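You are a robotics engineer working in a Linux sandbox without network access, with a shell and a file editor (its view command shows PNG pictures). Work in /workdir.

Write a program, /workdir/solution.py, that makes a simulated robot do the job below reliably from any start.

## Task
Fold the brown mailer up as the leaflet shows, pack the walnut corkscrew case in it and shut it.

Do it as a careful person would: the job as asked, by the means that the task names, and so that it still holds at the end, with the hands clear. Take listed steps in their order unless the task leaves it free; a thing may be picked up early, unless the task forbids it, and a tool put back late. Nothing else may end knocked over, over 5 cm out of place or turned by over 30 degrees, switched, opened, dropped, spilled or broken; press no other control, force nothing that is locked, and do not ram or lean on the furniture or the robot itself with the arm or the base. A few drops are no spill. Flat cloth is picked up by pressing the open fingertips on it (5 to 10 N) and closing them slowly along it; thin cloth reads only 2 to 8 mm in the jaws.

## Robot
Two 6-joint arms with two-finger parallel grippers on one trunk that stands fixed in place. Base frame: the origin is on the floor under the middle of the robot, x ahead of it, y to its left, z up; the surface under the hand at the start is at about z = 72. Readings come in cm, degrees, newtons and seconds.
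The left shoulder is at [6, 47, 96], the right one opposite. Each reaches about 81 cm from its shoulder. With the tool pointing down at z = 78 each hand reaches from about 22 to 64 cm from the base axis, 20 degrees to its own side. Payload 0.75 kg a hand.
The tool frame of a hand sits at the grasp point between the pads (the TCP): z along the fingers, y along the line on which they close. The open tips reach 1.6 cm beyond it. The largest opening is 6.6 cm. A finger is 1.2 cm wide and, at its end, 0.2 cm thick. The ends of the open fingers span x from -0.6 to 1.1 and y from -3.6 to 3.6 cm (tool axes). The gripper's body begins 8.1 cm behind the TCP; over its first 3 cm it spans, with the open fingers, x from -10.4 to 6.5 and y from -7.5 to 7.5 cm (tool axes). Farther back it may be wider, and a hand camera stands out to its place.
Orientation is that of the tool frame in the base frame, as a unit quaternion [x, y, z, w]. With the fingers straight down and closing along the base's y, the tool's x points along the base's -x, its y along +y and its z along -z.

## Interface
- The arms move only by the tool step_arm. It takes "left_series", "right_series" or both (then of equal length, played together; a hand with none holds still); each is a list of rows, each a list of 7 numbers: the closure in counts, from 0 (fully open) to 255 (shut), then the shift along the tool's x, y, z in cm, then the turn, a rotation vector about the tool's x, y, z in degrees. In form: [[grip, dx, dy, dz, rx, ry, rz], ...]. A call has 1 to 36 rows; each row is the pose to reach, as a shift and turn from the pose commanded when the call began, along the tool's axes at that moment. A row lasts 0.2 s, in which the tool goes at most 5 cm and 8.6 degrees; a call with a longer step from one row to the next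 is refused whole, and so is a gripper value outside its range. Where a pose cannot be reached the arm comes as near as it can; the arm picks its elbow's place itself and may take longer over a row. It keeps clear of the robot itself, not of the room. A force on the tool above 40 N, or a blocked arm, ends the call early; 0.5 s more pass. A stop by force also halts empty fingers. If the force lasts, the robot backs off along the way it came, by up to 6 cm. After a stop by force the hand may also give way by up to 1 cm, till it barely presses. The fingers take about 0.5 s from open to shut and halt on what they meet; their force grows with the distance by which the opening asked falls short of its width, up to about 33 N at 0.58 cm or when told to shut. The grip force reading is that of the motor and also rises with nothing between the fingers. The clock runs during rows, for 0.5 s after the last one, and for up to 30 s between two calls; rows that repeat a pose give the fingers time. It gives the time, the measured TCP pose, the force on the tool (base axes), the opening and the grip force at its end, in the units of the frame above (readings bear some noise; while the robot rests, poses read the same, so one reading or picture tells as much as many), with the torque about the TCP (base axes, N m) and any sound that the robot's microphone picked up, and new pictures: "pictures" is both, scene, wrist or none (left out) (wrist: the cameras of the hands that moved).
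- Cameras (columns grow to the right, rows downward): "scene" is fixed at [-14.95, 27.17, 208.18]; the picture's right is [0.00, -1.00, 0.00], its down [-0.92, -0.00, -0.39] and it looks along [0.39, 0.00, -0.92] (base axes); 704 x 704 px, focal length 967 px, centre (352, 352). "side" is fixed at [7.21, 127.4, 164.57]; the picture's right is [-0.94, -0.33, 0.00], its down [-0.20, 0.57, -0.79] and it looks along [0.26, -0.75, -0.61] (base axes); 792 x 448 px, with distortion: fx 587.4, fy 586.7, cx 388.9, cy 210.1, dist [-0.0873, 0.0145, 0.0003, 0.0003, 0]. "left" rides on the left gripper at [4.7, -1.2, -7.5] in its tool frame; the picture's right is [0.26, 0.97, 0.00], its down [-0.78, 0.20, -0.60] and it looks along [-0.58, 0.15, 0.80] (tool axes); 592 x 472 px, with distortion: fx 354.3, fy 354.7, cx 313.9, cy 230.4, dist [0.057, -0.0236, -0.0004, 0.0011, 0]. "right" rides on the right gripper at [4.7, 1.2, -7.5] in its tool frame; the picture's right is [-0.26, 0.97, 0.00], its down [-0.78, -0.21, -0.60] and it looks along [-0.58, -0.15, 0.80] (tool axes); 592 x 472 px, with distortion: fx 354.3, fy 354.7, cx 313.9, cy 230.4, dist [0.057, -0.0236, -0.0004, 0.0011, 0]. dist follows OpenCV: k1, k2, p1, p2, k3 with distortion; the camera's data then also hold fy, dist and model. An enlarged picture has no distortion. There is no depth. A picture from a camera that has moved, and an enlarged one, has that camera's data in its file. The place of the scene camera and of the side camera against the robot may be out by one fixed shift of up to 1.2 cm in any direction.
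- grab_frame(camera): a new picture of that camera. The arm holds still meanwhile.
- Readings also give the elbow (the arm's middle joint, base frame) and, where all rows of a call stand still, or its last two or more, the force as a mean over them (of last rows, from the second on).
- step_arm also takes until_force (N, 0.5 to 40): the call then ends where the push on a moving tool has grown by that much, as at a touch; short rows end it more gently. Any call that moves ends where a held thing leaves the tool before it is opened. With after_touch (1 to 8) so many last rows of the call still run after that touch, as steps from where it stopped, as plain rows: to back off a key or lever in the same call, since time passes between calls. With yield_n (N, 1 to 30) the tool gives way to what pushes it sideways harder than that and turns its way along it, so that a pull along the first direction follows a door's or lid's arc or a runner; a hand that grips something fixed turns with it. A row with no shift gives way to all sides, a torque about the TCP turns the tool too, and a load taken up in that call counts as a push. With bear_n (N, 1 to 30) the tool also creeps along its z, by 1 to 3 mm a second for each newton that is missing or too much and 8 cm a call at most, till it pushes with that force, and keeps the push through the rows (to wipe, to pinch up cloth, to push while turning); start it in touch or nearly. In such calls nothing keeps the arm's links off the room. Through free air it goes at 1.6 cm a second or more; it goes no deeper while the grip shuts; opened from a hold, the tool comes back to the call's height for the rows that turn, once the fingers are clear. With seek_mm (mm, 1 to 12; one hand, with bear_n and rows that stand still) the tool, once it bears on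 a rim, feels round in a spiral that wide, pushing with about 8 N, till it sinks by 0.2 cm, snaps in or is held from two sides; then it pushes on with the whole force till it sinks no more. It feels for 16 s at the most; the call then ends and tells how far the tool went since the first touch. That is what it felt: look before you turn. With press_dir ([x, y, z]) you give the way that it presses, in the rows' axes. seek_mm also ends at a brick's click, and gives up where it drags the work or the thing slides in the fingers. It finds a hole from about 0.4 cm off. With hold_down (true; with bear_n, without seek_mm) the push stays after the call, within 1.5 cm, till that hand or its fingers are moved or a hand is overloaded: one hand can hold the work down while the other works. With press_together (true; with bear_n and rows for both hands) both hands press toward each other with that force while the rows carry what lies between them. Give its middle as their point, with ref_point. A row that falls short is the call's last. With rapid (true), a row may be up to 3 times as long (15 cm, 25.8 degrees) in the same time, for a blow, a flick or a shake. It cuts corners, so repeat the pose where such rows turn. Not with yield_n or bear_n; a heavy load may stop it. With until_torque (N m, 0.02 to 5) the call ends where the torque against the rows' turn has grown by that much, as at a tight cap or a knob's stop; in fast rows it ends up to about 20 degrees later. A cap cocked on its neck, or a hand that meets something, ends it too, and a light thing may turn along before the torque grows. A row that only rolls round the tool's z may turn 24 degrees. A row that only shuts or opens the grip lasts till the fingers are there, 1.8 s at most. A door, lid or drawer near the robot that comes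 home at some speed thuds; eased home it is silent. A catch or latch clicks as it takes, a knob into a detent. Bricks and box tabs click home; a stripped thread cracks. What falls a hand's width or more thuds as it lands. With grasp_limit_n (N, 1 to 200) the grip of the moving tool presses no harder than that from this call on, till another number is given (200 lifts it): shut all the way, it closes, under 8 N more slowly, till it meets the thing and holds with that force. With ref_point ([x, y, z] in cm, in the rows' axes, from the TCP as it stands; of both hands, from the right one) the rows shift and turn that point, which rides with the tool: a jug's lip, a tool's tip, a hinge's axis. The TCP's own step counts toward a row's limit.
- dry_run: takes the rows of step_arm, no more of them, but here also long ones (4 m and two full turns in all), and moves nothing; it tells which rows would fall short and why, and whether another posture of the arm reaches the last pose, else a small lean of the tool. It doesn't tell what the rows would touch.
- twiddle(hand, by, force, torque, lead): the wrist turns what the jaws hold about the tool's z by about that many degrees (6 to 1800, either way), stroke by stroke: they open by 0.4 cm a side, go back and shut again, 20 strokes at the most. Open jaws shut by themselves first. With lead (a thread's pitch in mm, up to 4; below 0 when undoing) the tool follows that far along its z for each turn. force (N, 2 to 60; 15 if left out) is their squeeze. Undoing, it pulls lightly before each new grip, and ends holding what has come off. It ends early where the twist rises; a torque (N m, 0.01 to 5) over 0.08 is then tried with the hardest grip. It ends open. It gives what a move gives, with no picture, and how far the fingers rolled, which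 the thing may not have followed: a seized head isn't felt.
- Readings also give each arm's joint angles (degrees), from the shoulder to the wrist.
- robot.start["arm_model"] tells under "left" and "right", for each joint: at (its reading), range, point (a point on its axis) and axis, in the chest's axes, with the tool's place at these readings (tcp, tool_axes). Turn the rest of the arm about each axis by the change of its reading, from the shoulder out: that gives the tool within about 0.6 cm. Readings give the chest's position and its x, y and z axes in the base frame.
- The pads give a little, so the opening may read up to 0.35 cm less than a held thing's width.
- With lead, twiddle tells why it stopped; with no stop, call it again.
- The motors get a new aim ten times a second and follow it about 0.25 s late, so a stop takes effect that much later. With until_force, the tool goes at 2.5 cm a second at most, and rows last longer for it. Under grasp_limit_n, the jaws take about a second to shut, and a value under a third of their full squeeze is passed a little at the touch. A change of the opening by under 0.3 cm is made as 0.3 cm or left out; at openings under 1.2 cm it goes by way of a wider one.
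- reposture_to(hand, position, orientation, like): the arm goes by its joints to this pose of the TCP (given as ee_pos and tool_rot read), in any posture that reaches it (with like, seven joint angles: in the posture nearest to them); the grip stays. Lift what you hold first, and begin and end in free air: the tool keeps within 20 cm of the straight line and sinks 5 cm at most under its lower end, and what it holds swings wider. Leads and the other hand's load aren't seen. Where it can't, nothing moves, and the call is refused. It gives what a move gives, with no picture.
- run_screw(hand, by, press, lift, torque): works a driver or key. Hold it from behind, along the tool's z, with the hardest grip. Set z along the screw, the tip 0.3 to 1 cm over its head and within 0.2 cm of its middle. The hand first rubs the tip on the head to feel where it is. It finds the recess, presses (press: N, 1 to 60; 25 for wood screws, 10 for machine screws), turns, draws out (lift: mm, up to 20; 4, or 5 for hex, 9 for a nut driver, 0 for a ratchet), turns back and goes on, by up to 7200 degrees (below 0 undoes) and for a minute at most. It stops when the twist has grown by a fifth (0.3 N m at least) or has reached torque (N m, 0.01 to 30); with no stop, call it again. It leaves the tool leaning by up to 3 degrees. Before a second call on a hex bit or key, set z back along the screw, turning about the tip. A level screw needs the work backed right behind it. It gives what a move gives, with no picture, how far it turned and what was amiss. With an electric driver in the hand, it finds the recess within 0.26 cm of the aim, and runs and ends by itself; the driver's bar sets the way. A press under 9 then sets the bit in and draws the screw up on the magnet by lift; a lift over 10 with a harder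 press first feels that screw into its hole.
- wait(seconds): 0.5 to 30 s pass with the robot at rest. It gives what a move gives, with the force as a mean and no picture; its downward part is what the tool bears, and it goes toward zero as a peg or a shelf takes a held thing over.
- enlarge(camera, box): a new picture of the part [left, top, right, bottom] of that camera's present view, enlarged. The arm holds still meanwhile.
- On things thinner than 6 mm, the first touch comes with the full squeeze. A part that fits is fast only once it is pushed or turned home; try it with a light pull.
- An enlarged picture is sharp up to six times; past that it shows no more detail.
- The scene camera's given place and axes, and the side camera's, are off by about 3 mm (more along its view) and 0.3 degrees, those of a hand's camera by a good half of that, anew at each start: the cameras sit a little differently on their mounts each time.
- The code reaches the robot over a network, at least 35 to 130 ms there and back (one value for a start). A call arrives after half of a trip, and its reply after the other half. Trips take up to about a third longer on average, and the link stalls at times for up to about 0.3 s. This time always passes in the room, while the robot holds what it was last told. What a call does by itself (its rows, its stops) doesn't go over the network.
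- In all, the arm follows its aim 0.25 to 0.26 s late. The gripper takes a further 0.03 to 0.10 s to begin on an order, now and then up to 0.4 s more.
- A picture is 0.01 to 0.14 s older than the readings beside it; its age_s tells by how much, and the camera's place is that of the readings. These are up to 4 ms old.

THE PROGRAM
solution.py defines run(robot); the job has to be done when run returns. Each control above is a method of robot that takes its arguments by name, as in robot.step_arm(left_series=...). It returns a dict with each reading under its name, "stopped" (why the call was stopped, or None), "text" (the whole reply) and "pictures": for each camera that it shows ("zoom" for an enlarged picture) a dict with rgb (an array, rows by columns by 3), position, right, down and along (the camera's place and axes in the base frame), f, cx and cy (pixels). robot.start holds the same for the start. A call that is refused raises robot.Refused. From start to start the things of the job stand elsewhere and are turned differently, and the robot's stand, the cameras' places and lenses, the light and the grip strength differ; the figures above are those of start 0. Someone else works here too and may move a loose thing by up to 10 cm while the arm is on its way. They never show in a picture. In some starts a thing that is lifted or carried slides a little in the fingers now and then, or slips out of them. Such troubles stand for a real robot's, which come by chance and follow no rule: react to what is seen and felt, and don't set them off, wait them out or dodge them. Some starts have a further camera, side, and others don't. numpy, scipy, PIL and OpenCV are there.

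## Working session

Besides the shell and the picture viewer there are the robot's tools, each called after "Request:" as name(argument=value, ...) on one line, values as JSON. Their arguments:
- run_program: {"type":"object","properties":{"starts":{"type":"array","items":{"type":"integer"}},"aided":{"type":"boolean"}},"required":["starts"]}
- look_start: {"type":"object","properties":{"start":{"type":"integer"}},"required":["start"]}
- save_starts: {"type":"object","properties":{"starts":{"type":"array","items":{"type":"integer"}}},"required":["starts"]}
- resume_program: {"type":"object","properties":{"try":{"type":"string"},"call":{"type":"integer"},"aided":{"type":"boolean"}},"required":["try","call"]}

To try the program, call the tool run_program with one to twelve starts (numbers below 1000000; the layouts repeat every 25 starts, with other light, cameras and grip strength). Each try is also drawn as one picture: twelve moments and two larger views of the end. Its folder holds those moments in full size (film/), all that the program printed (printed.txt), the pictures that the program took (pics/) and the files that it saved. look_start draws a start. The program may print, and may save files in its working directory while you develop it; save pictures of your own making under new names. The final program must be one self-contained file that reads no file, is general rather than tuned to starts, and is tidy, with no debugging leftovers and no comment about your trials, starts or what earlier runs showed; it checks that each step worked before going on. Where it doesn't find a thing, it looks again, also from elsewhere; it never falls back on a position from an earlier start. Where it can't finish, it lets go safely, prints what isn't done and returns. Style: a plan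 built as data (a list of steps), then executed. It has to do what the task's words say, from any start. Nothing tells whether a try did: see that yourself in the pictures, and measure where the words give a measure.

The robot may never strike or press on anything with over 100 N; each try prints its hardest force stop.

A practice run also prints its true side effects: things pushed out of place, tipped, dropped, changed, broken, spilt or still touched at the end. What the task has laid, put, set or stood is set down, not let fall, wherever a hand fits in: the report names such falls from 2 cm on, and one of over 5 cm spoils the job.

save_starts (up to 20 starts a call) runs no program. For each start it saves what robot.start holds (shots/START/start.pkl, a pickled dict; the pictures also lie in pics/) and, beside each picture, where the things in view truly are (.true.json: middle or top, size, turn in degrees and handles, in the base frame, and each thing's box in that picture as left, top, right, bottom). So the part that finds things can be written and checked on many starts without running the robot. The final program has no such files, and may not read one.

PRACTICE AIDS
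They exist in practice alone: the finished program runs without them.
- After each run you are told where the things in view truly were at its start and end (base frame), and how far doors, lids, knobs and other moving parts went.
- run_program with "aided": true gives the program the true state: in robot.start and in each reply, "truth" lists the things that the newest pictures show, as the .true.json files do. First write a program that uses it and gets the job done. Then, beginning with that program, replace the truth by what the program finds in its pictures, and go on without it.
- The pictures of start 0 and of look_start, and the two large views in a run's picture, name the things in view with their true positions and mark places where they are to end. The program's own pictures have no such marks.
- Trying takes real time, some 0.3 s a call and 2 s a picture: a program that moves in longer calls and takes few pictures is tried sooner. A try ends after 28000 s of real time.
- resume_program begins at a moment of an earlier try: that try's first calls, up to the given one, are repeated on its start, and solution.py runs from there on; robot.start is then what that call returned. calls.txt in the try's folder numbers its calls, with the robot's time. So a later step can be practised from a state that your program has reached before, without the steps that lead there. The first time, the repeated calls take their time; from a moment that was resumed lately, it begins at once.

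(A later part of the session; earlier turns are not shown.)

```bash
cd /workdir && cat dev/devlib.py dev/e21.py dev/fake.py
```

```text
import pickle, time, os
np.set_printoptions(precision=2, suppress=True, linewidth=200)
LOG=[]
def say(*a):
    LOG.append(' '.join(str(x) for x in a))
    open('log.txt','a').write(LOG[-1]+'\n')
SHORT={'brown mailer '+k:v for k,v in {'front wall':'F','back wall':'B','lid':'lid','tuck flap':'tuck','left front ear':'lfe','right front ear':'rfe','left back ear':'lbe','right back ear':'rbe','left outer wall':'lo','left wall top':'lt','left inner wall':'li','right outer wall':'ro','right wall top':'rt','right inner wall':'ri','left lid wing':'lw','right lid wing':'rw'}.items()}
def angles(reply,least=1,hide=()):
    T=reply.get('truth') or []
    m=[t for t in T if t['name']=='brown mailer']
    return ' '.join(f"{SHORT[t['name']]}={t['now']:.0f}" for t in sorted(T,key=lambda t:t['name']) if t["name"] in SHORT and SHORT[t["name"]] not in hide and abs(t['now'])>=least)+(f" @{m[0]['centre'][0]},{m[0]['centre'][1]} {m[0]['yaw']:.0f} t{m[0].get('tilt')}" if m else '')
def snap(rig,eyes,name,centre,half=16,cams=('scene','side')):
    for cam in cams:
        c=rig.robot.start['pictures'][cam] if cam in rig.robot.start.get('pictures',{}) else CAMS[cam]
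        v=View(c); uv=v.project(np.array(centre,float)); r=v.f[0]*half/np.linalg.norm(centre-v.pose[:3,3]); W,H=v.size; rx=r*W/H
        u=np.clip(uv[0],rx,W-rx); w=np.clip(uv[1],r,H-r)
        rep=rig.robot.enlarge(camera=cam,box=[int(u-rx),int(w-r),int(u+rx),int(w+r)])
        cv2.imwrite(f'{name}_{cam}.png',rep['pictures']['zoom']['rgb'][:,:,::-1])
    return rep
CAMS={}
def save_state(name,rig,eyes,**kw):
    st=dict(arms=rig.arms,camera=eyes.camera,cams={k:dict(v) for k,v in (rig.robot.start['pictures'] if not CAMS else CAMS).items()},kw=kw)
    st['arms']={h:dict(a.__dict__) for h,a in rig.arms.items()}
    pickle.dump(st,open(name+'.pkl','wb'))
    say('saved',name,'t',rig.reply['time'])
def load_state(path,robot):
    st=pickle.load(open(path,'rb')); CAMS.update(st['cams'])
    rig=Rig.__new__(Rig); rig.robot=robot; rig.reply=robot.start; rig.arms={}
    for h,d in st['arms'].items():
        a=Arm.__new__(Arm); a.braced=False; a.lag=np.array([0.15, 0.75, 0.3, 0.35, 0.3, 0.3]); a.sag=np.array([0, 0.25, -0.1, 0, 0.1, 0]); a.__dict__.update(d); rig.arms[h]=a
        if 'opening' not in d: a.opening=6.6*(1-d['grip']/255)
        if path<'/workdir/runs/019': a.lag=np.array([0.11, 0.65, 0.43, 0.16, 0.23, 0.16]); a.sag=np.array([0, 0.03, -0.04, 0, 0.08, 0])
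    eyes=Eyes.__new__(Eyes); eyes.rig=rig; eyes.robot=robot; eyes.scene=View(CAMS['scene']); eyes.camera=st['camera']; eyes.sights={h:[] for h in HANDS}
    return rig,eyes,st['kw']
TIP=np.array([0.25,0,1.6])
def tip(p,R,off=TIP): return pose(np.asarray(p,float)-R@off,R)
def wsnap(rig,h,name,off,half=70):
    """enlarged wrist picture round a tool point"""
    sg=-SIDE[h]
    right=np.array([.26*sg,.97,0]); down=np.array([-.78,.2*sg,-.6]); along=np.array([-.58,.15*sg,.8]); d=np.array(off)-[4.7,-1.2*sg,-7.5]
    u=354*(d@right)/(d@along)+314; v=354*(d@down)/(d@along)+230
    u=np.clip(u,half*1.25,592-half*1.25); v=np.clip(v,half,472-half)
    r=rig.robot.enlarge(camera=h,box=[int(u-half*1.25),int(v-half),int(u+half*1.25),int(v+half)])
    cv2.imwrite(f'{name}_w.png',r['pictures']['zoom']['rgb'][:,:,::-1]); return r
NAMES={'front wall':'front','back wall':'back','lid':'lid','tuck flap':'tuck'}
for h in HANDS:
    for a,b in (('front ear','front ear'),('back ear','back ear'),('outer wall','outer'),('wall top','top'),('inner wall','inner'),('lid wing','wing')): NAMES[f'{h} {a}']=f'{h} {b}'
def truth_box(reply):
    T={t['name']:t for t in reply.get('truth') or []}
    P=[];Q=[]
    ang={NAMES[k[13:]]:t['now'] for k,t in T.items() if k[13:] in NAMES}
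    if 'brown mailer' not in T: return None,ang
    m=T['brown mailer']; return flat(*m['centre'][:2],m['yaw']),ang
class DevJob(Job):
    D=np.eye(4); n=0; hide=()
    def note(self,tag,hands=('right',),y=0):
        out=[]; f=lambda v:'('+' '.join(f'{x:.1f}' for x in v)+')'
        for hand in hands:
            a=self.rig.arms[hand]; T=inv(self.box)@a.true(); G=inv(self.box)@(self.world(hand,self.aimed) if hasattr(self,'aimed') and tag!='off' else a.true_at(a.goal))
            if tag!='off': out.append(f"{hand[0].upper()} miss{f(apply(T,TIP)-apply(G,TIP))} g{a.gap:.1f} F{np.linalg.norm(a.force):.0f}")
        H=getattr(self,'holder',None)
        if H and H[0] not in hands:
            a=self.rig.arms[H[0]]; out.append(f"H{f(self.box[:3,:3].T@(apply(a.true(),TIP)-apply(H[1],TIP)))} F{np.linalg.norm(a.force):.0f}")
        say(f"{self.rig.reply['time']:.0f}s",tag,*out,angles(self.rig.reply,2,self.hide),(self.rig.reply['stopped'] or '')[:90],self.rig.reply.get('sound') or '')
        if tag in self.pics: self.n+=1; wsnap(self.rig,hands[0],f'{self.n:02d}{tag}',self.pics[tag],45)
    pics={}
    def truth(self,pic=True):
        if pic: r=self.rig.robot.grab_frame(camera='scene')
        else: r=self.rig.reply
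        B,ang=truth_box(r); self.angles.update(ang)
        if B is not None: self.box=pose(self.D[:3,3])@B
    def snap(self,name,c=(0,0,5),half=16,cams=('side',)):
        self.n+=1; snap(self.rig,self.eyes,f'{self.n:02d}{name}',apply(self.box,c),half,cams)
    def save(self,name):
        self.rig.take(self.rig.robot.wait(seconds=0.5))
        save_state(name,self.rig,self.eyes,**{k:v for k,v in self.__dict__.items() if k not in('rig','eyes')})
def load_job(path,robot):
    rig,eyes,kw=load_state('/workdir/runs/'+path+'.pkl',robot); j=DevJob(rig,eyes); j.__dict__.update(kw); j.n=0; j.slow=0; return j
def spy(rig):
    play=rig.play; data=[]
    def f(paths,*a,**k):
        ok=play(paths,*a,**k)
        odd=[l for l in rig.reply['text'].split('\n') if l.strip() and not l.startswith(('time:','left_','right_','chest ','left joints','right joints','truth','stops so far'))]
        if odd: say('   TXT',' | '.join(odd)[:400])
        for h in paths:
            arm=rig.arms[h]; data.append((h,arm.q.copy(),arm.lead(arm.goal),arm.force.copy(),np.array(rig.reply[h+'_torque']),arm.shoulder,ok))
        pickle.dump(data,open('spy.pkl','wb')); return ok
    rig.play=f


ASIDE=pose((24,-1,16),aim(180,25,0))
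def run(robot):
    j=load_job('037_start2/s3',robot); rig=j.rig; spy(rig); j.truth(); j.angles['front']=88
    j.park(RIGHT)
    j.lift_lid('left'); j.let_go()
    for hand in ('left','right'):
        j.swing((hand,),ASIDE); j.truth()
        j.hold(other(hand), tips((3.4, 1.5, CARD), aim(90, 12, 180), x=-0.3),4)
        j.fold_ear(hand,'front')
        j.let_go()
    j.swing(LEFT,ASIDE); j.truth()
    j.raise_back('left'); j.let_go()
    for hand in ('left','right'):
        j.swing((hand,),ASIDE); j.truth()
        j.hold(other(hand), tips((2.9, -0.8, CARD), aim(90, 12, 180), x=-0.3),4)
        j.fold_ear(hand,'back')
        j.let_go()
    j.swing(LEFT,pose((22,-6,12),aim(180,5,90)),3); j.swing(RIGHT,pose((12,-4,14),aim(160,25,180)),0); j.truth()
    j.save('s6')
    j.hold('right', tips((2.5,-1.2,CARD),aim(160,25,180),x=-0.3),0)
    j.slow=4; j.hide=('rfe','rbe')
    j.lift_side('left'); j.truth(); j.snap('side',half=14); j.save('s7')
"""offline kinematic run of solution.py from a saved state; hh/low/plat: commanded poses; HH/card/fing: intended poses"""
import sys,pickle,numpy as np,os
sys.path.insert(0,'/workdir'); os.chdir('/tmp')
import solution as S
from solution import *
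from scipy.spatial import cKDTree
def cloud():
    P=[]
    def box(x0,x1,y0,y1,z0,z1,d=0.8):
        g=np.stack(np.meshgrid(*[np.linspace(a,b,max(2,int((b-a)/d)+1)) for a,b in((x0,x1),(y0,y1),(z0,z1))]),-1).reshape(-1,3); P.append(g)
    box(-3,3.5,-7.5,7.5,-11,-8.1); box(-4,4,-4,4,-20,-11,1.6); box(-11.5,-3,-2.8,2.8,-14,-8.5,1.2); box(3,6.5,-3,3,-10,-6.5)
    return np.vstack(P)
BODY=cloud()
def fingers(gap,start=0):
    return np.array([(.25+sx*min(.55+.26*d,2.5),sy*(gap/2+t*min(.2+.36*d,2.8)),1.6-d) for d in np.arange(start,9.7,.4) for sx in(-1,0,1) for sy in(-1,1) for t in(0,1)])
GRID={}
for n,(_,_,_,o) in PANELS.items():
    o=np.array(o,np.float32); g=np.stack(np.meshgrid(np.arange(o[:,0].min(),o[:,0].max(),.4),np.arange(o[:,1].min(),o[:,1].max(),.4)),-1).reshape(-1,2)
    g=[p for p in g if cv2.pointPolygonTest(o,tuple(map(float,p)),False)>=0]+[a+(b-a)*s for a,b in zip(o,np.roll(o,-1,0)) for s in np.linspace(0,1,25)]
    GRID[n]=np.c_[np.array(g),np.full(len(g),.15)]
class Fake:
    start={}; Refused=Exception
    def __getattr__(s,n): return lambda **k: dict(time=0,text='',stopped=None,pictures={},truth=[])
W0=dict(hh=99,low=99,plat=99,q5=99,dq=0,HH=99,card=99,fing=99,Hcard=99); W=dict(W0); WHO={}
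def least(k,v,who=None):
    if v<W[k]: W[k]=v; WHO[k]=who
def play(rig,paths,gaps=None,free=False,**o):
    n=max(len(p) for p in paths.values()); gaps=gaps if isinstance(gaps,dict) else dict.fromkeys(paths,gaps)
    for i in range(n):
        for h,p in paths.items():
            a=rig.arms[h]; q=p[min(i,len(p)-1)]; W['dq']=max(W['dq'],np.abs(q-a.goal).max()); a.goal=a.q=q; a.read=a.forward(q)
            if gaps.get(h) is not None: a.gap=a.opening=float(np.clip(np.broadcast_to(gaps[h],n)[i],0,6.6))
            b=apply(a.true(),BODY); least('low',b[:,2].min()-72); least('q5',abs(q[4]))
            least('plat',np.hypot(np.maximum(b[:,0]-15,0),np.maximum(b[:,2]-88,0)).min())
            if free and J and not (J[0].holder and J[0].holder[0]==h):
                card(J[0],a.true(),a.gap,J[0].angles,'card','fing',None,1.2)
            elif J and not INS and len(paths)==1: card(J[0],a.true(),a.gap,J[0].angles,'card','fing',None,2.5)
        C=[apply(a.true(),np.vstack([BODY,fingers(a.gap)])) for a in rig.arms.values()]
        least('hh',cKDTree(C[0]).query(C[1])[0].min(),'free' if free else None)
    rig.reply=dict(time=0,text='',stopped=None); return True
def card(j,T,gap,folds,kb,kf,skip,start):
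    PP=panel_poses(folds); M=inv(j.box)@T; tb=cKDTree(apply(M,BODY)); tf=cKDTree(apply(M,fingers(gap,start)))
    for n,g in GRID.items():
        P=apply(PP[n],g)
        if P[:,2].max()<.6: continue
        least(kb,tb.query(P)[0].min(),n)
        if n!=skip: least(kf,tf.query(P)[0].min(),n)
INS=[]; J=[]; LAST=[None,{}]; FOLDS={}; KEEP=[]
_on=S.on_panel; _tips=S.tips; _stroke=S.Job.stroke; _init=S.Job.__init__
def on_panel_(n,a,*r,**k): LAST[:]=n,dict(a); return _on(n,a,*r,**k)
def tips_(*a,**k): T=_tips(*a,**k); FOLDS[id(T)]=tuple(LAST); KEEP.append(T); return T
def mir(n,h): return n if h=='right' or n is None else n.replace('right','@').replace('left','right').replace('@','left')
def stroke(j,hand,way,*a,**k):
    j.slow=0
    for T,gap,_ in way:
        if id(T) not in FOLDS: continue
        n,f=FOLDS[id(T)]; folds={**j.angles,**{mir(k,hand):v for k,v in f.items()}}; A=j.world(hand,T)
        card(j,A,gap,folds,'card','fing',mir(n,hand),0)
        if j.holder:
            g=j.rig.arms[j.holder[0]].gap; card(j,j.holder[1],g,folds,'Hcard','Hcard',None,1.2)
            least('HH',cKDTree(apply(A,np.vstack([BODY,fingers(gap)]))).query(apply(j.holder[1],np.vstack([BODY,fingers(g)])))[0].min())
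    INS.append(1); _stroke(j,hand,way,*a,**k); INS.clear()
def init(j,*a): _init(j,*a); J[:]=[j]
S.on_panel=on_panel_; S.tips=tips_; S.Job.stroke=stroke; S.Job.__init__=init
S.Rig.play=play; S.Rig.take=lambda s,r:r
def note(self,tag,hands=('right',),*a,**k):
    if W==W0: return
    print(f'{tag:7s}',*[h[0]+str(np.round(self.rig.arms[h].goal).astype(int)).replace('  ',' ') for h in hands],*[f"{k}={v:.1f}"+(f"({WHO[k]})" if WHO.get(k) and v<2.5 else '') for k,v in W.items() if v!=W0[k] and (v<6 or k=='q5' and v<25) != (k=='dq') and (k!='dq' or v>12)]); W.update(W0); WHO.clear()
S.DevJob.note=note; S.DevJob.snap=S.DevJob.save=S.DevJob.truth=lambda *a,**k:None; S.spy=lambda r:None; S.say=lambda *a:None; S.wsnap=lambda *a,**k:None
try: S.run(Fake())
except Failed as e: print('FAILED',e); import traceback; traceback.print_exc(limit=-4)
```

```bash
cd /workdir && cat src/d_see.py src/e_eyes.py; cat dev/e7.py
```

```text
# ---------------------------------------------------------------- pictures

class View:
    """A picture with its camera."""

    def __init__(self, picture):
        self.rgb = np.asarray(picture["rgb"])
        self.f = np.array([picture["f"], picture.get("fy", picture["f"])])
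        self.centre = np.array([picture["cx"], picture["cy"]]) - 0.5
        self.dist = picture.get("dist")
        axes = np.stack([picture["right"], picture["down"], picture["along"]], 1)
        self.pose = pose(picture["position"], Rotation.from_matrix(axes).as_matrix())
        self.size = np.array(self.rgb.shape[1::-1])
        image = cv2.GaussianBlur(self.rgb.astype(np.float32), (0, 0), 0.8)
        self.light = image.mean(2)
        self.warm = np.log((image[..., 0] + 6) / (image[..., 1] + 6))

    def project(self, points, camera=None):
        c = apply(inv(self.pose if camera is None else camera), points)
        depth = np.maximum(c[..., 2], 0.3 * np.linalg.norm(c, axis=-1))
        x, y = c[..., 0] / depth, c[..., 1] / depth
        if self.dist is not None:
            k1, k2, p1, p2, k3 = self.dist
            r = np.minimum(x * x + y * y, 2.0)
            g = 1 + r * (k1 + r * (k2 + r * k3))
            x, y = x * g + 2 * p1 * x * y + p2 * (r + 2 * x * x), y * g + p1 * (r + 2 * y * y) + 2 * p2 * x * y
        return np.stack([x, y], -1) * self.f + self.centre

    def inside(self, uv, margin=3):
        return np.all((uv > margin) & (uv < self.size - margin), -1)

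    @staticmethod
    def at(image, uv):
        return map_coordinates(image, [uv[..., 1], uv[..., 0]], order=1, mode="nearest")


HALF_OUTLINE = [
    (0, -8.88), (0.55, -9.0), (0.9, -9.35), (1.07, -9.95), (8.6, -9.95), (8.6, -9.78), (10.75, -9.65), (13.28, -8.2),
    (13.28, -5.87), (12.9, -5.48), (13.72, -5.33), (13.72, -4.93), (14.3, -4.9), (18.97, -4.62), (18.97, -1),
    (19.25, -0.8), (19.25, 0.8), (18.97, 1), (18.97, 4.62), (14.3, 4.9), (13.72, 4.93), (13.72, 5.33), (12.9, 5.48),
    (13.28, 5.87), (13.28, 8.2), (10.75, 9.65), (8.6, 9.78), (8.6, 9.95), (7.8, 10), (7.8, 10.2), (8.4, 10.35),
    (9.2, 10.8), (10, 11.7), (10.8, 13), (11.63, 14.45), (11.63, 17.9), (7.8, 19.3), (7.8, 20), (7.27, 20),
    (7.27, 22.1), (7.1, 22.95), (6.68, 23.56), (6.05, 24), (5.2, 24.15), (0, 24.15)]
OUTLINE = np.array(HALF_OUTLINE + [(-x, y) for x, y in HALF_OUTLINE[-2:0:-1]])
SLOTS = [np.array([(x - 0.235, -1.08), (x - 0.235, 1.08), (x + 0.235, 1.08), (x + 0.235, -1.08)]) for x in (-8.2, 8.2)]


def edge_points(polygons, height, step=0.3):
    """Points along the longer edges of polygons, with their outward normals."""
    points, normals = [], []
    for corners in polygons:
        for a, b in zip(corners, np.roll(corners, -1, 0)):
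            length = np.linalg.norm(b - a)
            n = int(length / step) if length > 0.7 else 0
            for k in range(n):
                points.append([*(a + (b - a) * (k + 0.5) / n), height])
                normals.append([(b - a)[1] / length, (a - b)[0] / length, 0])
    return np.array(points), np.array(normals)


BLANK_EDGE = edge_points([OUTLINE] + SLOTS, CARD)


def plan_view(view, height, scale):
    """Pixels of a grid of table places, with the grid's first corner."""
    corner = np.array([5.0, -45.0])
    x, y = np.meshgrid(np.arange(0, 80, 1 / scale), np.arange(0, 105, 1 / scale))
    uv = view.project(np.stack([x + corner[0], y + corner[1], np.full_like(x, height)], -1))
    return uv, corner


def table_tone(warm, light):
    """The commonest tone among the greenest parts: that of the table."""
    tones = warm[light > 0.6 * np.median(light)]
    tones = tones[tones < np.percentile(tones, 10) + 0.08]
    return np.median(tones)


def search_blank(view):
    """Rough pose of the flat blank, and how well its outline matches."""
    scale = 2
    uv, corner = plan_view(view, TABLE + CARD, scale)
    seen = view.inside(uv)
    warm, light = view.at(view.warm, uv), view.at(view.light, uv)
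    tone = warm - table_tone(warm[seen], light[seen])
    score = ((tone > 0.27) & (tone < 0.65)).astype(np.float32) - (tone < 0.07) * (light > 0.7 * np.median(light[seen]))
    score = cv2.copyMakeBorder((score * seen).astype(np.float32), 60, 60, 60, 60, cv2.BORDER_CONSTANT)
    best = (-1, None)
    for yaw in range(0, 360, 3):
        inner = np.zeros((121, 121), np.uint8)
        cv2.fillPoly(inner, [np.int32((OUTLINE @ rot_z(yaw)[:2, :2].T * scale + 60) * 16)], 1, shift=4)
        ring = cv2.dilate(inner, np.ones((9, 9), np.uint8)) - inner
        shape = (inner / inner.sum() - ring / ring.sum()).astype(np.float32) / 2
        _, top, _, where = cv2.minMaxLoc(cv2.matchTemplate(score, shape, cv2.TM_CCORR))
        if top > best[0]:
            best = (top, flat(*(corner + np.array(where) / scale), yaw))
    return best[1], best[0]


def find_edges(view, camera, points, normals, reach):
    """Where the board truly ends near each model point: the points used, their pixels and the edges' normals."""
    uv = view.project(points, camera)
    along = view.project(points + 0.02 * np.cross([0, 0, 1], normals), camera) - uv
    across = along[:, ::-1] * [1, -1] / (np.linalg.norm(along, axis=1)[:, None] + 1e-9)
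    across *= np.sign(((view.project(points + 0.02 * normals, camera) - uv) * across).sum(1))[:, None]
    rays = points - camera[:3, 3]
    use = np.flatnonzero(view.inside(uv) & (rays @ camera[:3, 2] > 0.6 * np.linalg.norm(rays, axis=1)))
    if len(use) < 10:
        return use[:0], uv[:0], across[:0]
    steps = np.arange(-reach - 5, reach + 5.1, 0.5)
    line = uv[use, None] + steps[None, :, None] * across[use, None]
    warm, light = view.at(view.warm, line), view.at(view.light, line)
    red = np.maximum(warm - np.percentile(warm, 5) - 0.15, 0) * light
    fall = red[:, 8:-12] - red[:, 12:-8]
    fall = fall * (warm[:, :-20] - warm[:, 20:] > 0.2) * (light[:, 20:] > 0.45 * light[:, :-20])
    k = np.clip(fall.argmax(1), 1, fall.shape[1] - 2)
    a, b, c = (fall[np.arange(len(k)), k + i] for i in (-1, 0, 1))
    offset = steps[10:-10][k] + 0.6 + 0.25 * np.clip((a - c) / np.minimum(a - 2 * b + c, -1e-6), -1, 1)
    good = b > 0.06 * np.median(light[:, :-20])
    return use[good], (uv[use] + offset[:, None] * across[use])[good], across[use][good]


def fit_outline(view, camera_of, spread, reaches):
    """Fit the parameters of a camera pose in the blank's frame to the blank's outline."""
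    points, normals = BLANK_EDGE
    x, found = np.zeros(len(spread)), None
    for reach in reaches:
        use, uv, across = found = find_edges(view, camera_of(x), points, normals, reach)
        if len(use) < 25:
            return None

        def misfit(x):
            return np.r_[((view.project(points[use], camera_of(x)) - uv) * across).sum(1), x / spread]

        fit = least_squares(misfit, x, loss="cauchy", f_scale=max(0.7, reach / 5))
        x, close = fit.x, np.abs(fit.fun[:len(use)]) < 1.2
    return x, (points[found[0][close]], found[1][close], found[2][close])


# ---------------------------------------------------------------- looking and calibrating

class Eyes:
    """Finds things with the scene camera and calibrates the arms against the flat blank."""

    def __init__(self, rig):
        self.rig, self.robot = rig, rig.robot
        self.scene = View(rig.robot.start["pictures"]["scene"])
        self.camera = self.scene.pose       # the scene camera's pose, corrected once the blank is measured
        self.sights = {h: [] for h in HANDS}

    def grab(self):
        view = View(self.robot.grab_frame(camera="scene")["pictures"]["scene"])
        view.pose = self.camera
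        return view

    def zoom(self, points):
        """An enlarged picture of the part of the scene that holds these points."""
        uv = self.scene.project(points, self.camera)
        middle, half = (uv.max(0) + uv.min(0)) / 2, (uv.max(0) - uv.min(0)).max() / 2 + 8
        half = min(max(half, self.scene.size.min() / 12), self.scene.size.min() / 2)
        middle = np.clip(middle, half, self.scene.size - half)
        box = [int(v) for v in (*(middle - half), *(middle + half))]
        view = View(self.robot.enlarge(camera="scene", box=box)["pictures"]["zoom"])
        view.pose = self.camera
        return view

    def find_blank(self, first=False):
        """Pose of the flat blank."""
        rough, match = search_blank(self.grab())
        if match < 0.5:
            raise Failed("the flat mailer is not in sight")
        view = self.zoom(apply(rough, np.c_[OUTLINE, np.zeros(len(OUTLINE))]))

        def placed(x):
            return rough @ pose((x[0], x[1], 0), rot_z(x[2]))

        def camera(x):
            return pose(x[3] * view.pose[:3, 2]) @ view.pose if first else view.pose

        fit = fit_outline(view, lambda x: inv(placed(x)) @ camera(x), np.array([2, 2, 5, 1.0]), (20, 8, 4, 2))
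        if fit is None:
            raise Failed("the mailer's outline is not clear")
        self.camera = camera(fit[0])
        return placed(fit[0])

    def sight(self, hand, blank):
        """Take a picture of the blank from the hand and add it to the arm's calibration."""
        arm = self.rig.arms[hand]
        view = View(self.robot.grab_frame(camera=hand)["pictures"][hand])
        mount = inv(arm.read) @ view.pose
        guess = inv(blank) @ arm.true() @ mount @ nudge(arm.mount)
        if len(self.sights[hand]) < 2:
            guess = self.line_up(view, guess)
        fit = fit_outline(view, lambda x: guess @ nudge(x), np.array([1, 1, 1, 3, 3, 3.0]), (30, 15, 7, 3, 2))
        if fit is None or len(fit[1][0]) < 60:
            return False
        points, uv, across = fit[1]
        self.sights[hand].append((view, arm.q, arm.read, mount, apply(blank, points), uv, across))
        self.calibrate(hand)
        return True

    @staticmethod
    def line_up(view, camera):
        """Turn a badly known camera till the blank's outline lies between board and table."""
        points, normals = BLANK_EDGE[0][:-14:3], BLANK_EDGE[1][:-14:3]
        tone = view.warm - table_tone(view.warm[::4, ::4], view.light[::4, ::4])
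        score = ((tone > 0.25) * 1.0 - (tone < 0.1)) * (view.light > 0.45 * np.percentile(view.light, 80))

        def match(C):
            inner, outer = view.project(points - 0.6 * normals, C), view.project(points + 0.6 * normals, C)
            seen = view.inside(inner) & view.inside(outer)
            return (view.at(score, inner[seen]) - view.at(score, outer[seen])).sum()

        steps = np.arange(-9, 9.1, 1.5)
        return max((camera @ pose(R=rot([a, b, c])) for a in steps for b in steps for c in (-5, -2.5, 0, 2.5, 5)), key=match)

    def calibrate(self, hand):
        arm = self.rig.arms[hand]
        spread = np.array([1, 1, 1, 3, 3, 3, 1, 1, 0.6, 0.15, 0.15, 0.15, 0.2, 0.2, 0.2])

        def misfit(x):
            arm.offset, arm.shift, arm.mount = x[:6], x[6:9], x[9:15]
            out = [x[:15] / spread, x[15:] / np.tile([0.04, 0.04, 0.04, 0.12, 0.12, 0.12], len(self.sights[hand]))]
            for own, (view, q, read, mount, points, uv, across) in zip(x[15:].reshape(-1, 6), self.sights[hand]):
                camera = arm.true_at(q, read) @ mount @ nudge(arm.mount) @ nudge(own)
                out.append(((view.project(points, camera) - uv) * across).sum(1) / 1.5)
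            return np.concatenate(out)

        start = np.r_[arm.offset, arm.shift, arm.mount, np.zeros(6 * len(self.sights[hand]))]
        fit = least_squares(misfit, start, max_nfev=8)
        misfit(fit.x)
        self.residual = fit.x[15:].reshape(-1, 6)


def survey_poses(arm, blank):
    """Poses from which the hand's camera sees the blank, with the wrist turned various ways."""
    middle = apply(blank, [0, 4, 0])
    ray = middle - arm.shoulder
    heading = degrees(atan2(ray[1], ray[0]))
    poses = []
    for back, height, lean, roll in ((12, 21, 0, 0), (8, 16, 10, 55), (7, 12, 25, 0), (8, 16, 10, -55), (6, 19, -12, 0)):
        R = aim(heading, lean, roll)
        for nearer in range(0, 24, 3):
            T = pose(middle + back * unit(R[:, 0] * [1, 1, 0]) - nearer * unit(ray * [1, 1, 0]) + [0, 0, height], R)
            T[0, 3] = max(T[0, 3], 25)
            if arm.solve(pose(2 * unit(ray)) @ T) is not None:
                poses.append(T)
                break
    return poses


def parked(hand):
    return pose((29, -SIDE[hand] * 33, TABLE + 32), aim(SIDE[hand] * 31, 0))


def run(robot):
    rig=Rig(robot); eyes=Eyes(rig); j=DevJob(rig,eyes)
    rig.swing({h:parked(h) for h in HANDS})
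    B=eyes.find_blank(first=True); say(B[:3,3],yaw_of(B))
    for h in HANDS:
        arm=rig.arms[h]
        for T in survey_poses(arm,B):
            rig.swing({h:T}); ok=eyes.sight(h,B)
        say(h,arm.offset,arm.shift)
        rig.swing({h:parked(h)})
    j.box=B; Bt,_=truth_box(robot.grab_frame(camera='scene')); j.D=pose(B[:3,3]-Bt[:3,3]); say('D',j.D[:3,3],yaw_of(Bt))
    for h in ('right','left'):
        j.press(h,2,0); j.note('press',h); say(rig.reply['text'])
        low=apply(j.here(h),[-.3,0,1.6])[2]; say('low',low); rig.arms[h].shift[2]-=low-CARD+0.05
        if h=='left':
            G=flat(33,7,-90); T=rig.arms[h].true_at(rig.arms[h].goal)
            rig.move({h:G@inv(B)@T},speed=6); j.box=G; j.note('slid',h)
        j.lift_off(h); rig.swing({h:parked(h)})
    j.box=eyes.find_blank(); say(j.box[:3,3],yaw_of(j.box))
    j.save('s1')
```

View /workdir/start0/pics/000_scene.png

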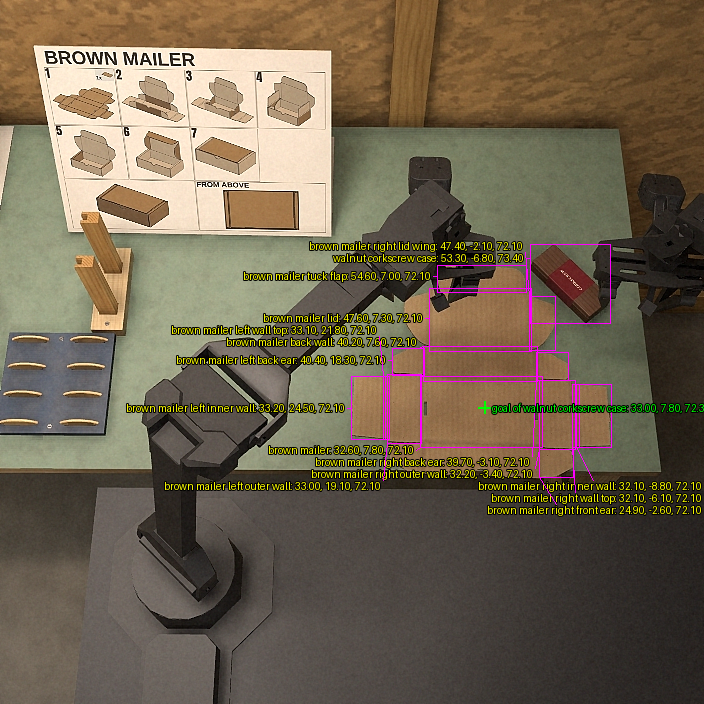

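```bash
cd /workdir && cat runs/046_start2/log.txt | cut -c1-230; grep " wait" runs/046_start2/calls.txt; ls runs/046_start2
```

```text
149s held R miss(-0.0 -0.2 -0.1) g6.6 F16 F=88 lfe=-16 rfe=-16 @34.7,4.0 -86 t0  
158s lifted L miss(-0.1 -0.3 -0.0) g6.6 F26 H(-0.0 -0.3 -0.1) F19 B=5 F=88 lfe=-16 lw=2 lid=5 rfe=-16 @34.7,4.0 -86 t0  
161s rolled L miss(-0.1 -0.3 0.1) g6.6 F20 H(-0.0 -0.3 -0.1) F19 B=8 F=88 lfe=-16 lw=3 lid=7 rfe=-16 @34.7,4.0 -86 t0  
164s past L miss(-0.1 -0.4 0.1) g6.6 F18 H(-0.0 -0.3 -0.1) F16 B=29 F=88 lfe=-16 lw=8 lid=13 rfe=-16 @34.7,4.0 -86 t0  
168s up L miss(0.2 -0.2 0.0) g6.6 F15 H(-0.0 -0.3 -0.1) F17 B=76 F=88 lw=8 lid=10 rfe=-16 @34.7,4.0 -86 t0  
175s off H(-0.0 -0.3 -0.1) F15 B=38 F=88 lfe=-16 rfe=-16 @34.7,4.0 -86 t0  
184s held R miss(-0.1 -0.2 -0.1) g4.0 F15 B=38 F=88 lfe=-16 rfe=-16 @34.6,3.8 -86 t0  
191s over L miss(0.1 -0.5 -0.1) g0.0 F10 H(0.0 -0.3 -0.1) F17 B=38 F=83 lfe=132 rfe=-16 @34.5,3.7 -86 t0  
200s off H(0.0 -0.3 -0.1) F17 B=38 F=83 lfe=78 rfe=-16 @34.5,3.7 -86 t0  
214s held L miss(-0.1 -0.1 -0.1) g4.0 F16 B=38 F=83 lfe=78 rfe=-16 @34.5,3.6 -87 t0  
220s over R miss(-0.2 -0.5 -0.0) g0.0 F10 H(-0.1 -0.1 -0.1) F19 B=38 F=83 lfe=78 rfe=136 @34.5,3.6 -86 t0  
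230s off H(-0.1 -0.1 -0.1) F17 B=38 F=83 lfe=78 rfe=80 @34.5,3.6 -86 t0  
245s held R miss(0.2 -0.1 -0.2) g6.6 F19 B=37 F=83 lfe=78 rfe=80 @34.4,3.7 -86 t0  
255s over L miss(-0.1 -0.0 -0.1) g4.1 F6 H(0.2 -0.1 -0.2) F18 B=137 F=83 lfe=78 lid=15 rfe=80 @34.4,3.7 -86 t0  
266s off H(0.2 -0.1 -0.2) F16 B=80 F=83 lfe=78 rfe=80 @34.4,3.7 -86 t0  
284s held R miss(0.1 0.0 -0.1) g4.0 F14 B=80 F=83 lfe=78 rfe=80 @34.3,3.7 -86 t0  
290s over L miss(-0.1 0.1 -0.1) g0.0 F10 H(0.2 0.0 -0.1) F16 B=76 F=83 lbe=121 lfe=78 rfe=80 @34.3,3.7 -86 t0  
300s off H(0.2 0.0 -0.1) F16 B=76 F=83 lbe=72 lfe=78 rfe=80 @34.3,3.7 -86 t0  
313s held L miss(-0.1 0.1 -0.1) g4.0 F17 B=76 F=83 lbe=72 lfe=78 rfe=80 @34.2,3.6 -87 t0  
319s over R miss(0.2 0.2 -0.0) g0.0 F12 H(-0.1 0.1 -0.1) F18 B=76 F=83 lbe=72 lfe=78 rbe=122 rfe=80 @34.2,3.6 -87 t0  
330s off H(-0.1 0.0 -0.1) F19 B=76 F=83 lbe=72 lfe=78 rbe=73 rfe=80 @34.2,3.7 -86 t0  
saved s6 t 344.6
349s held R miss(0.4 -0.1 -0.1) g0.0 F16 B=76 F=83 lbe=71 lfe=78 rbe=73 rfe=80 @34.2,3.7 -86 t0  
355s k0 L miss(0.3 0.0 0.1) g3.1 F15 H(0.4 -0.1 -0.1) F23 B=76 F=83 lbe=71 lfe=78 @34.2,3.6 -86 t0  
356s k4 L miss(0.4 0.0 0.0) g3.2 F13 H(0.4 -0.1 -0.1) F23 B=76 F=83 lbe=71 lfe=78 @34.2,3.6 -86 t0  
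357s k8 L miss(0.4 0.0 -0.1) g3.2 F12 H(0.4 -0.1 -0.1) F23 B=76 F=83 lbe=71 lfe=78 @34.2,3.6 -86 t0  
358s lifted L miss(1.4 -0.0 0.4) g3.0 F9 H(0.4 -0.1 -0.1) F23 B=76 F=83 lbe=71 lfe=78 @34.2,3.6 -86 t0  
361s rolled L miss(1.7 -0.2 0.3) g3.0 F10 H(0.4 -0.1 -0.1) F20 B=76 F=83 lbe=71 lfe=78 @34.2,3.6 -86 t0  
363s k0 L miss(1.1 -0.1 0.2) g3.0 F8 H(0.4 -0.1 -0.1) F17 B=76 F=83 lbe=71 lfe=78 @34.2,3.6 -86 t0  
364s k4 L miss(1.0 -0.1 0.2) g3.0 F8 H(0.4 -0.1 -0.1) F17 B=76 F=83 lbe=71 lfe=78 @34.2,3.6 -86 t0  
364s past L miss(1.0 -0.1 0.2) g3.0 F8 H(0.4 -0.1 -0.1) F17 B=76 F=83 lbe=71 lfe=78 @34.2,3.6 -86 t0  
367s k0 L miss(0.6 -0.2 0.2) g3.0 F10 H(0.4 -0.1 -0.1) F17 B=76 F=83 lbe=71 lfe=78 @34.2,3.6 -86 t0  
368s k4 L miss(0.5 -0.2 0.1) g3.0 F11 H(0.4 -0.1 -0.1) F17 B=76 F=83 lbe=71 lfe=78 @34.2,3.6 -86 t0  
368s up L miss(0.5 -0.2 0.1) g3.0 F11 H(0.4 -0.1 -0.1) F17 B=76 F=83 lbe=71 lfe=78 @34.2,3.6 -86 t0  
376s off H(0.4 -0.2 -0.1) F17 B=76 F=83 lfe=78 @34.2,3.6 -86 t0  
saved s7 t 377.5
40 63.1 s wait
49 76.1 s wait
56 92.3 s wait
67 123.6 s wait
73 135.9 s wait
86 171.2 s wait
98 198.3 s wait
109 227.5 s wait
120 262.3 s wait
133 297.3 s wait
144 327.2 s wait
150 344.6 s wait
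165 372.6 s wait
170 377.5 s wait
01side_side.png
calls.txt
film
film.png
log.txt
pics
printed.txt
s6.pkl
s7.pkl
solution.py
spy.pkl
```

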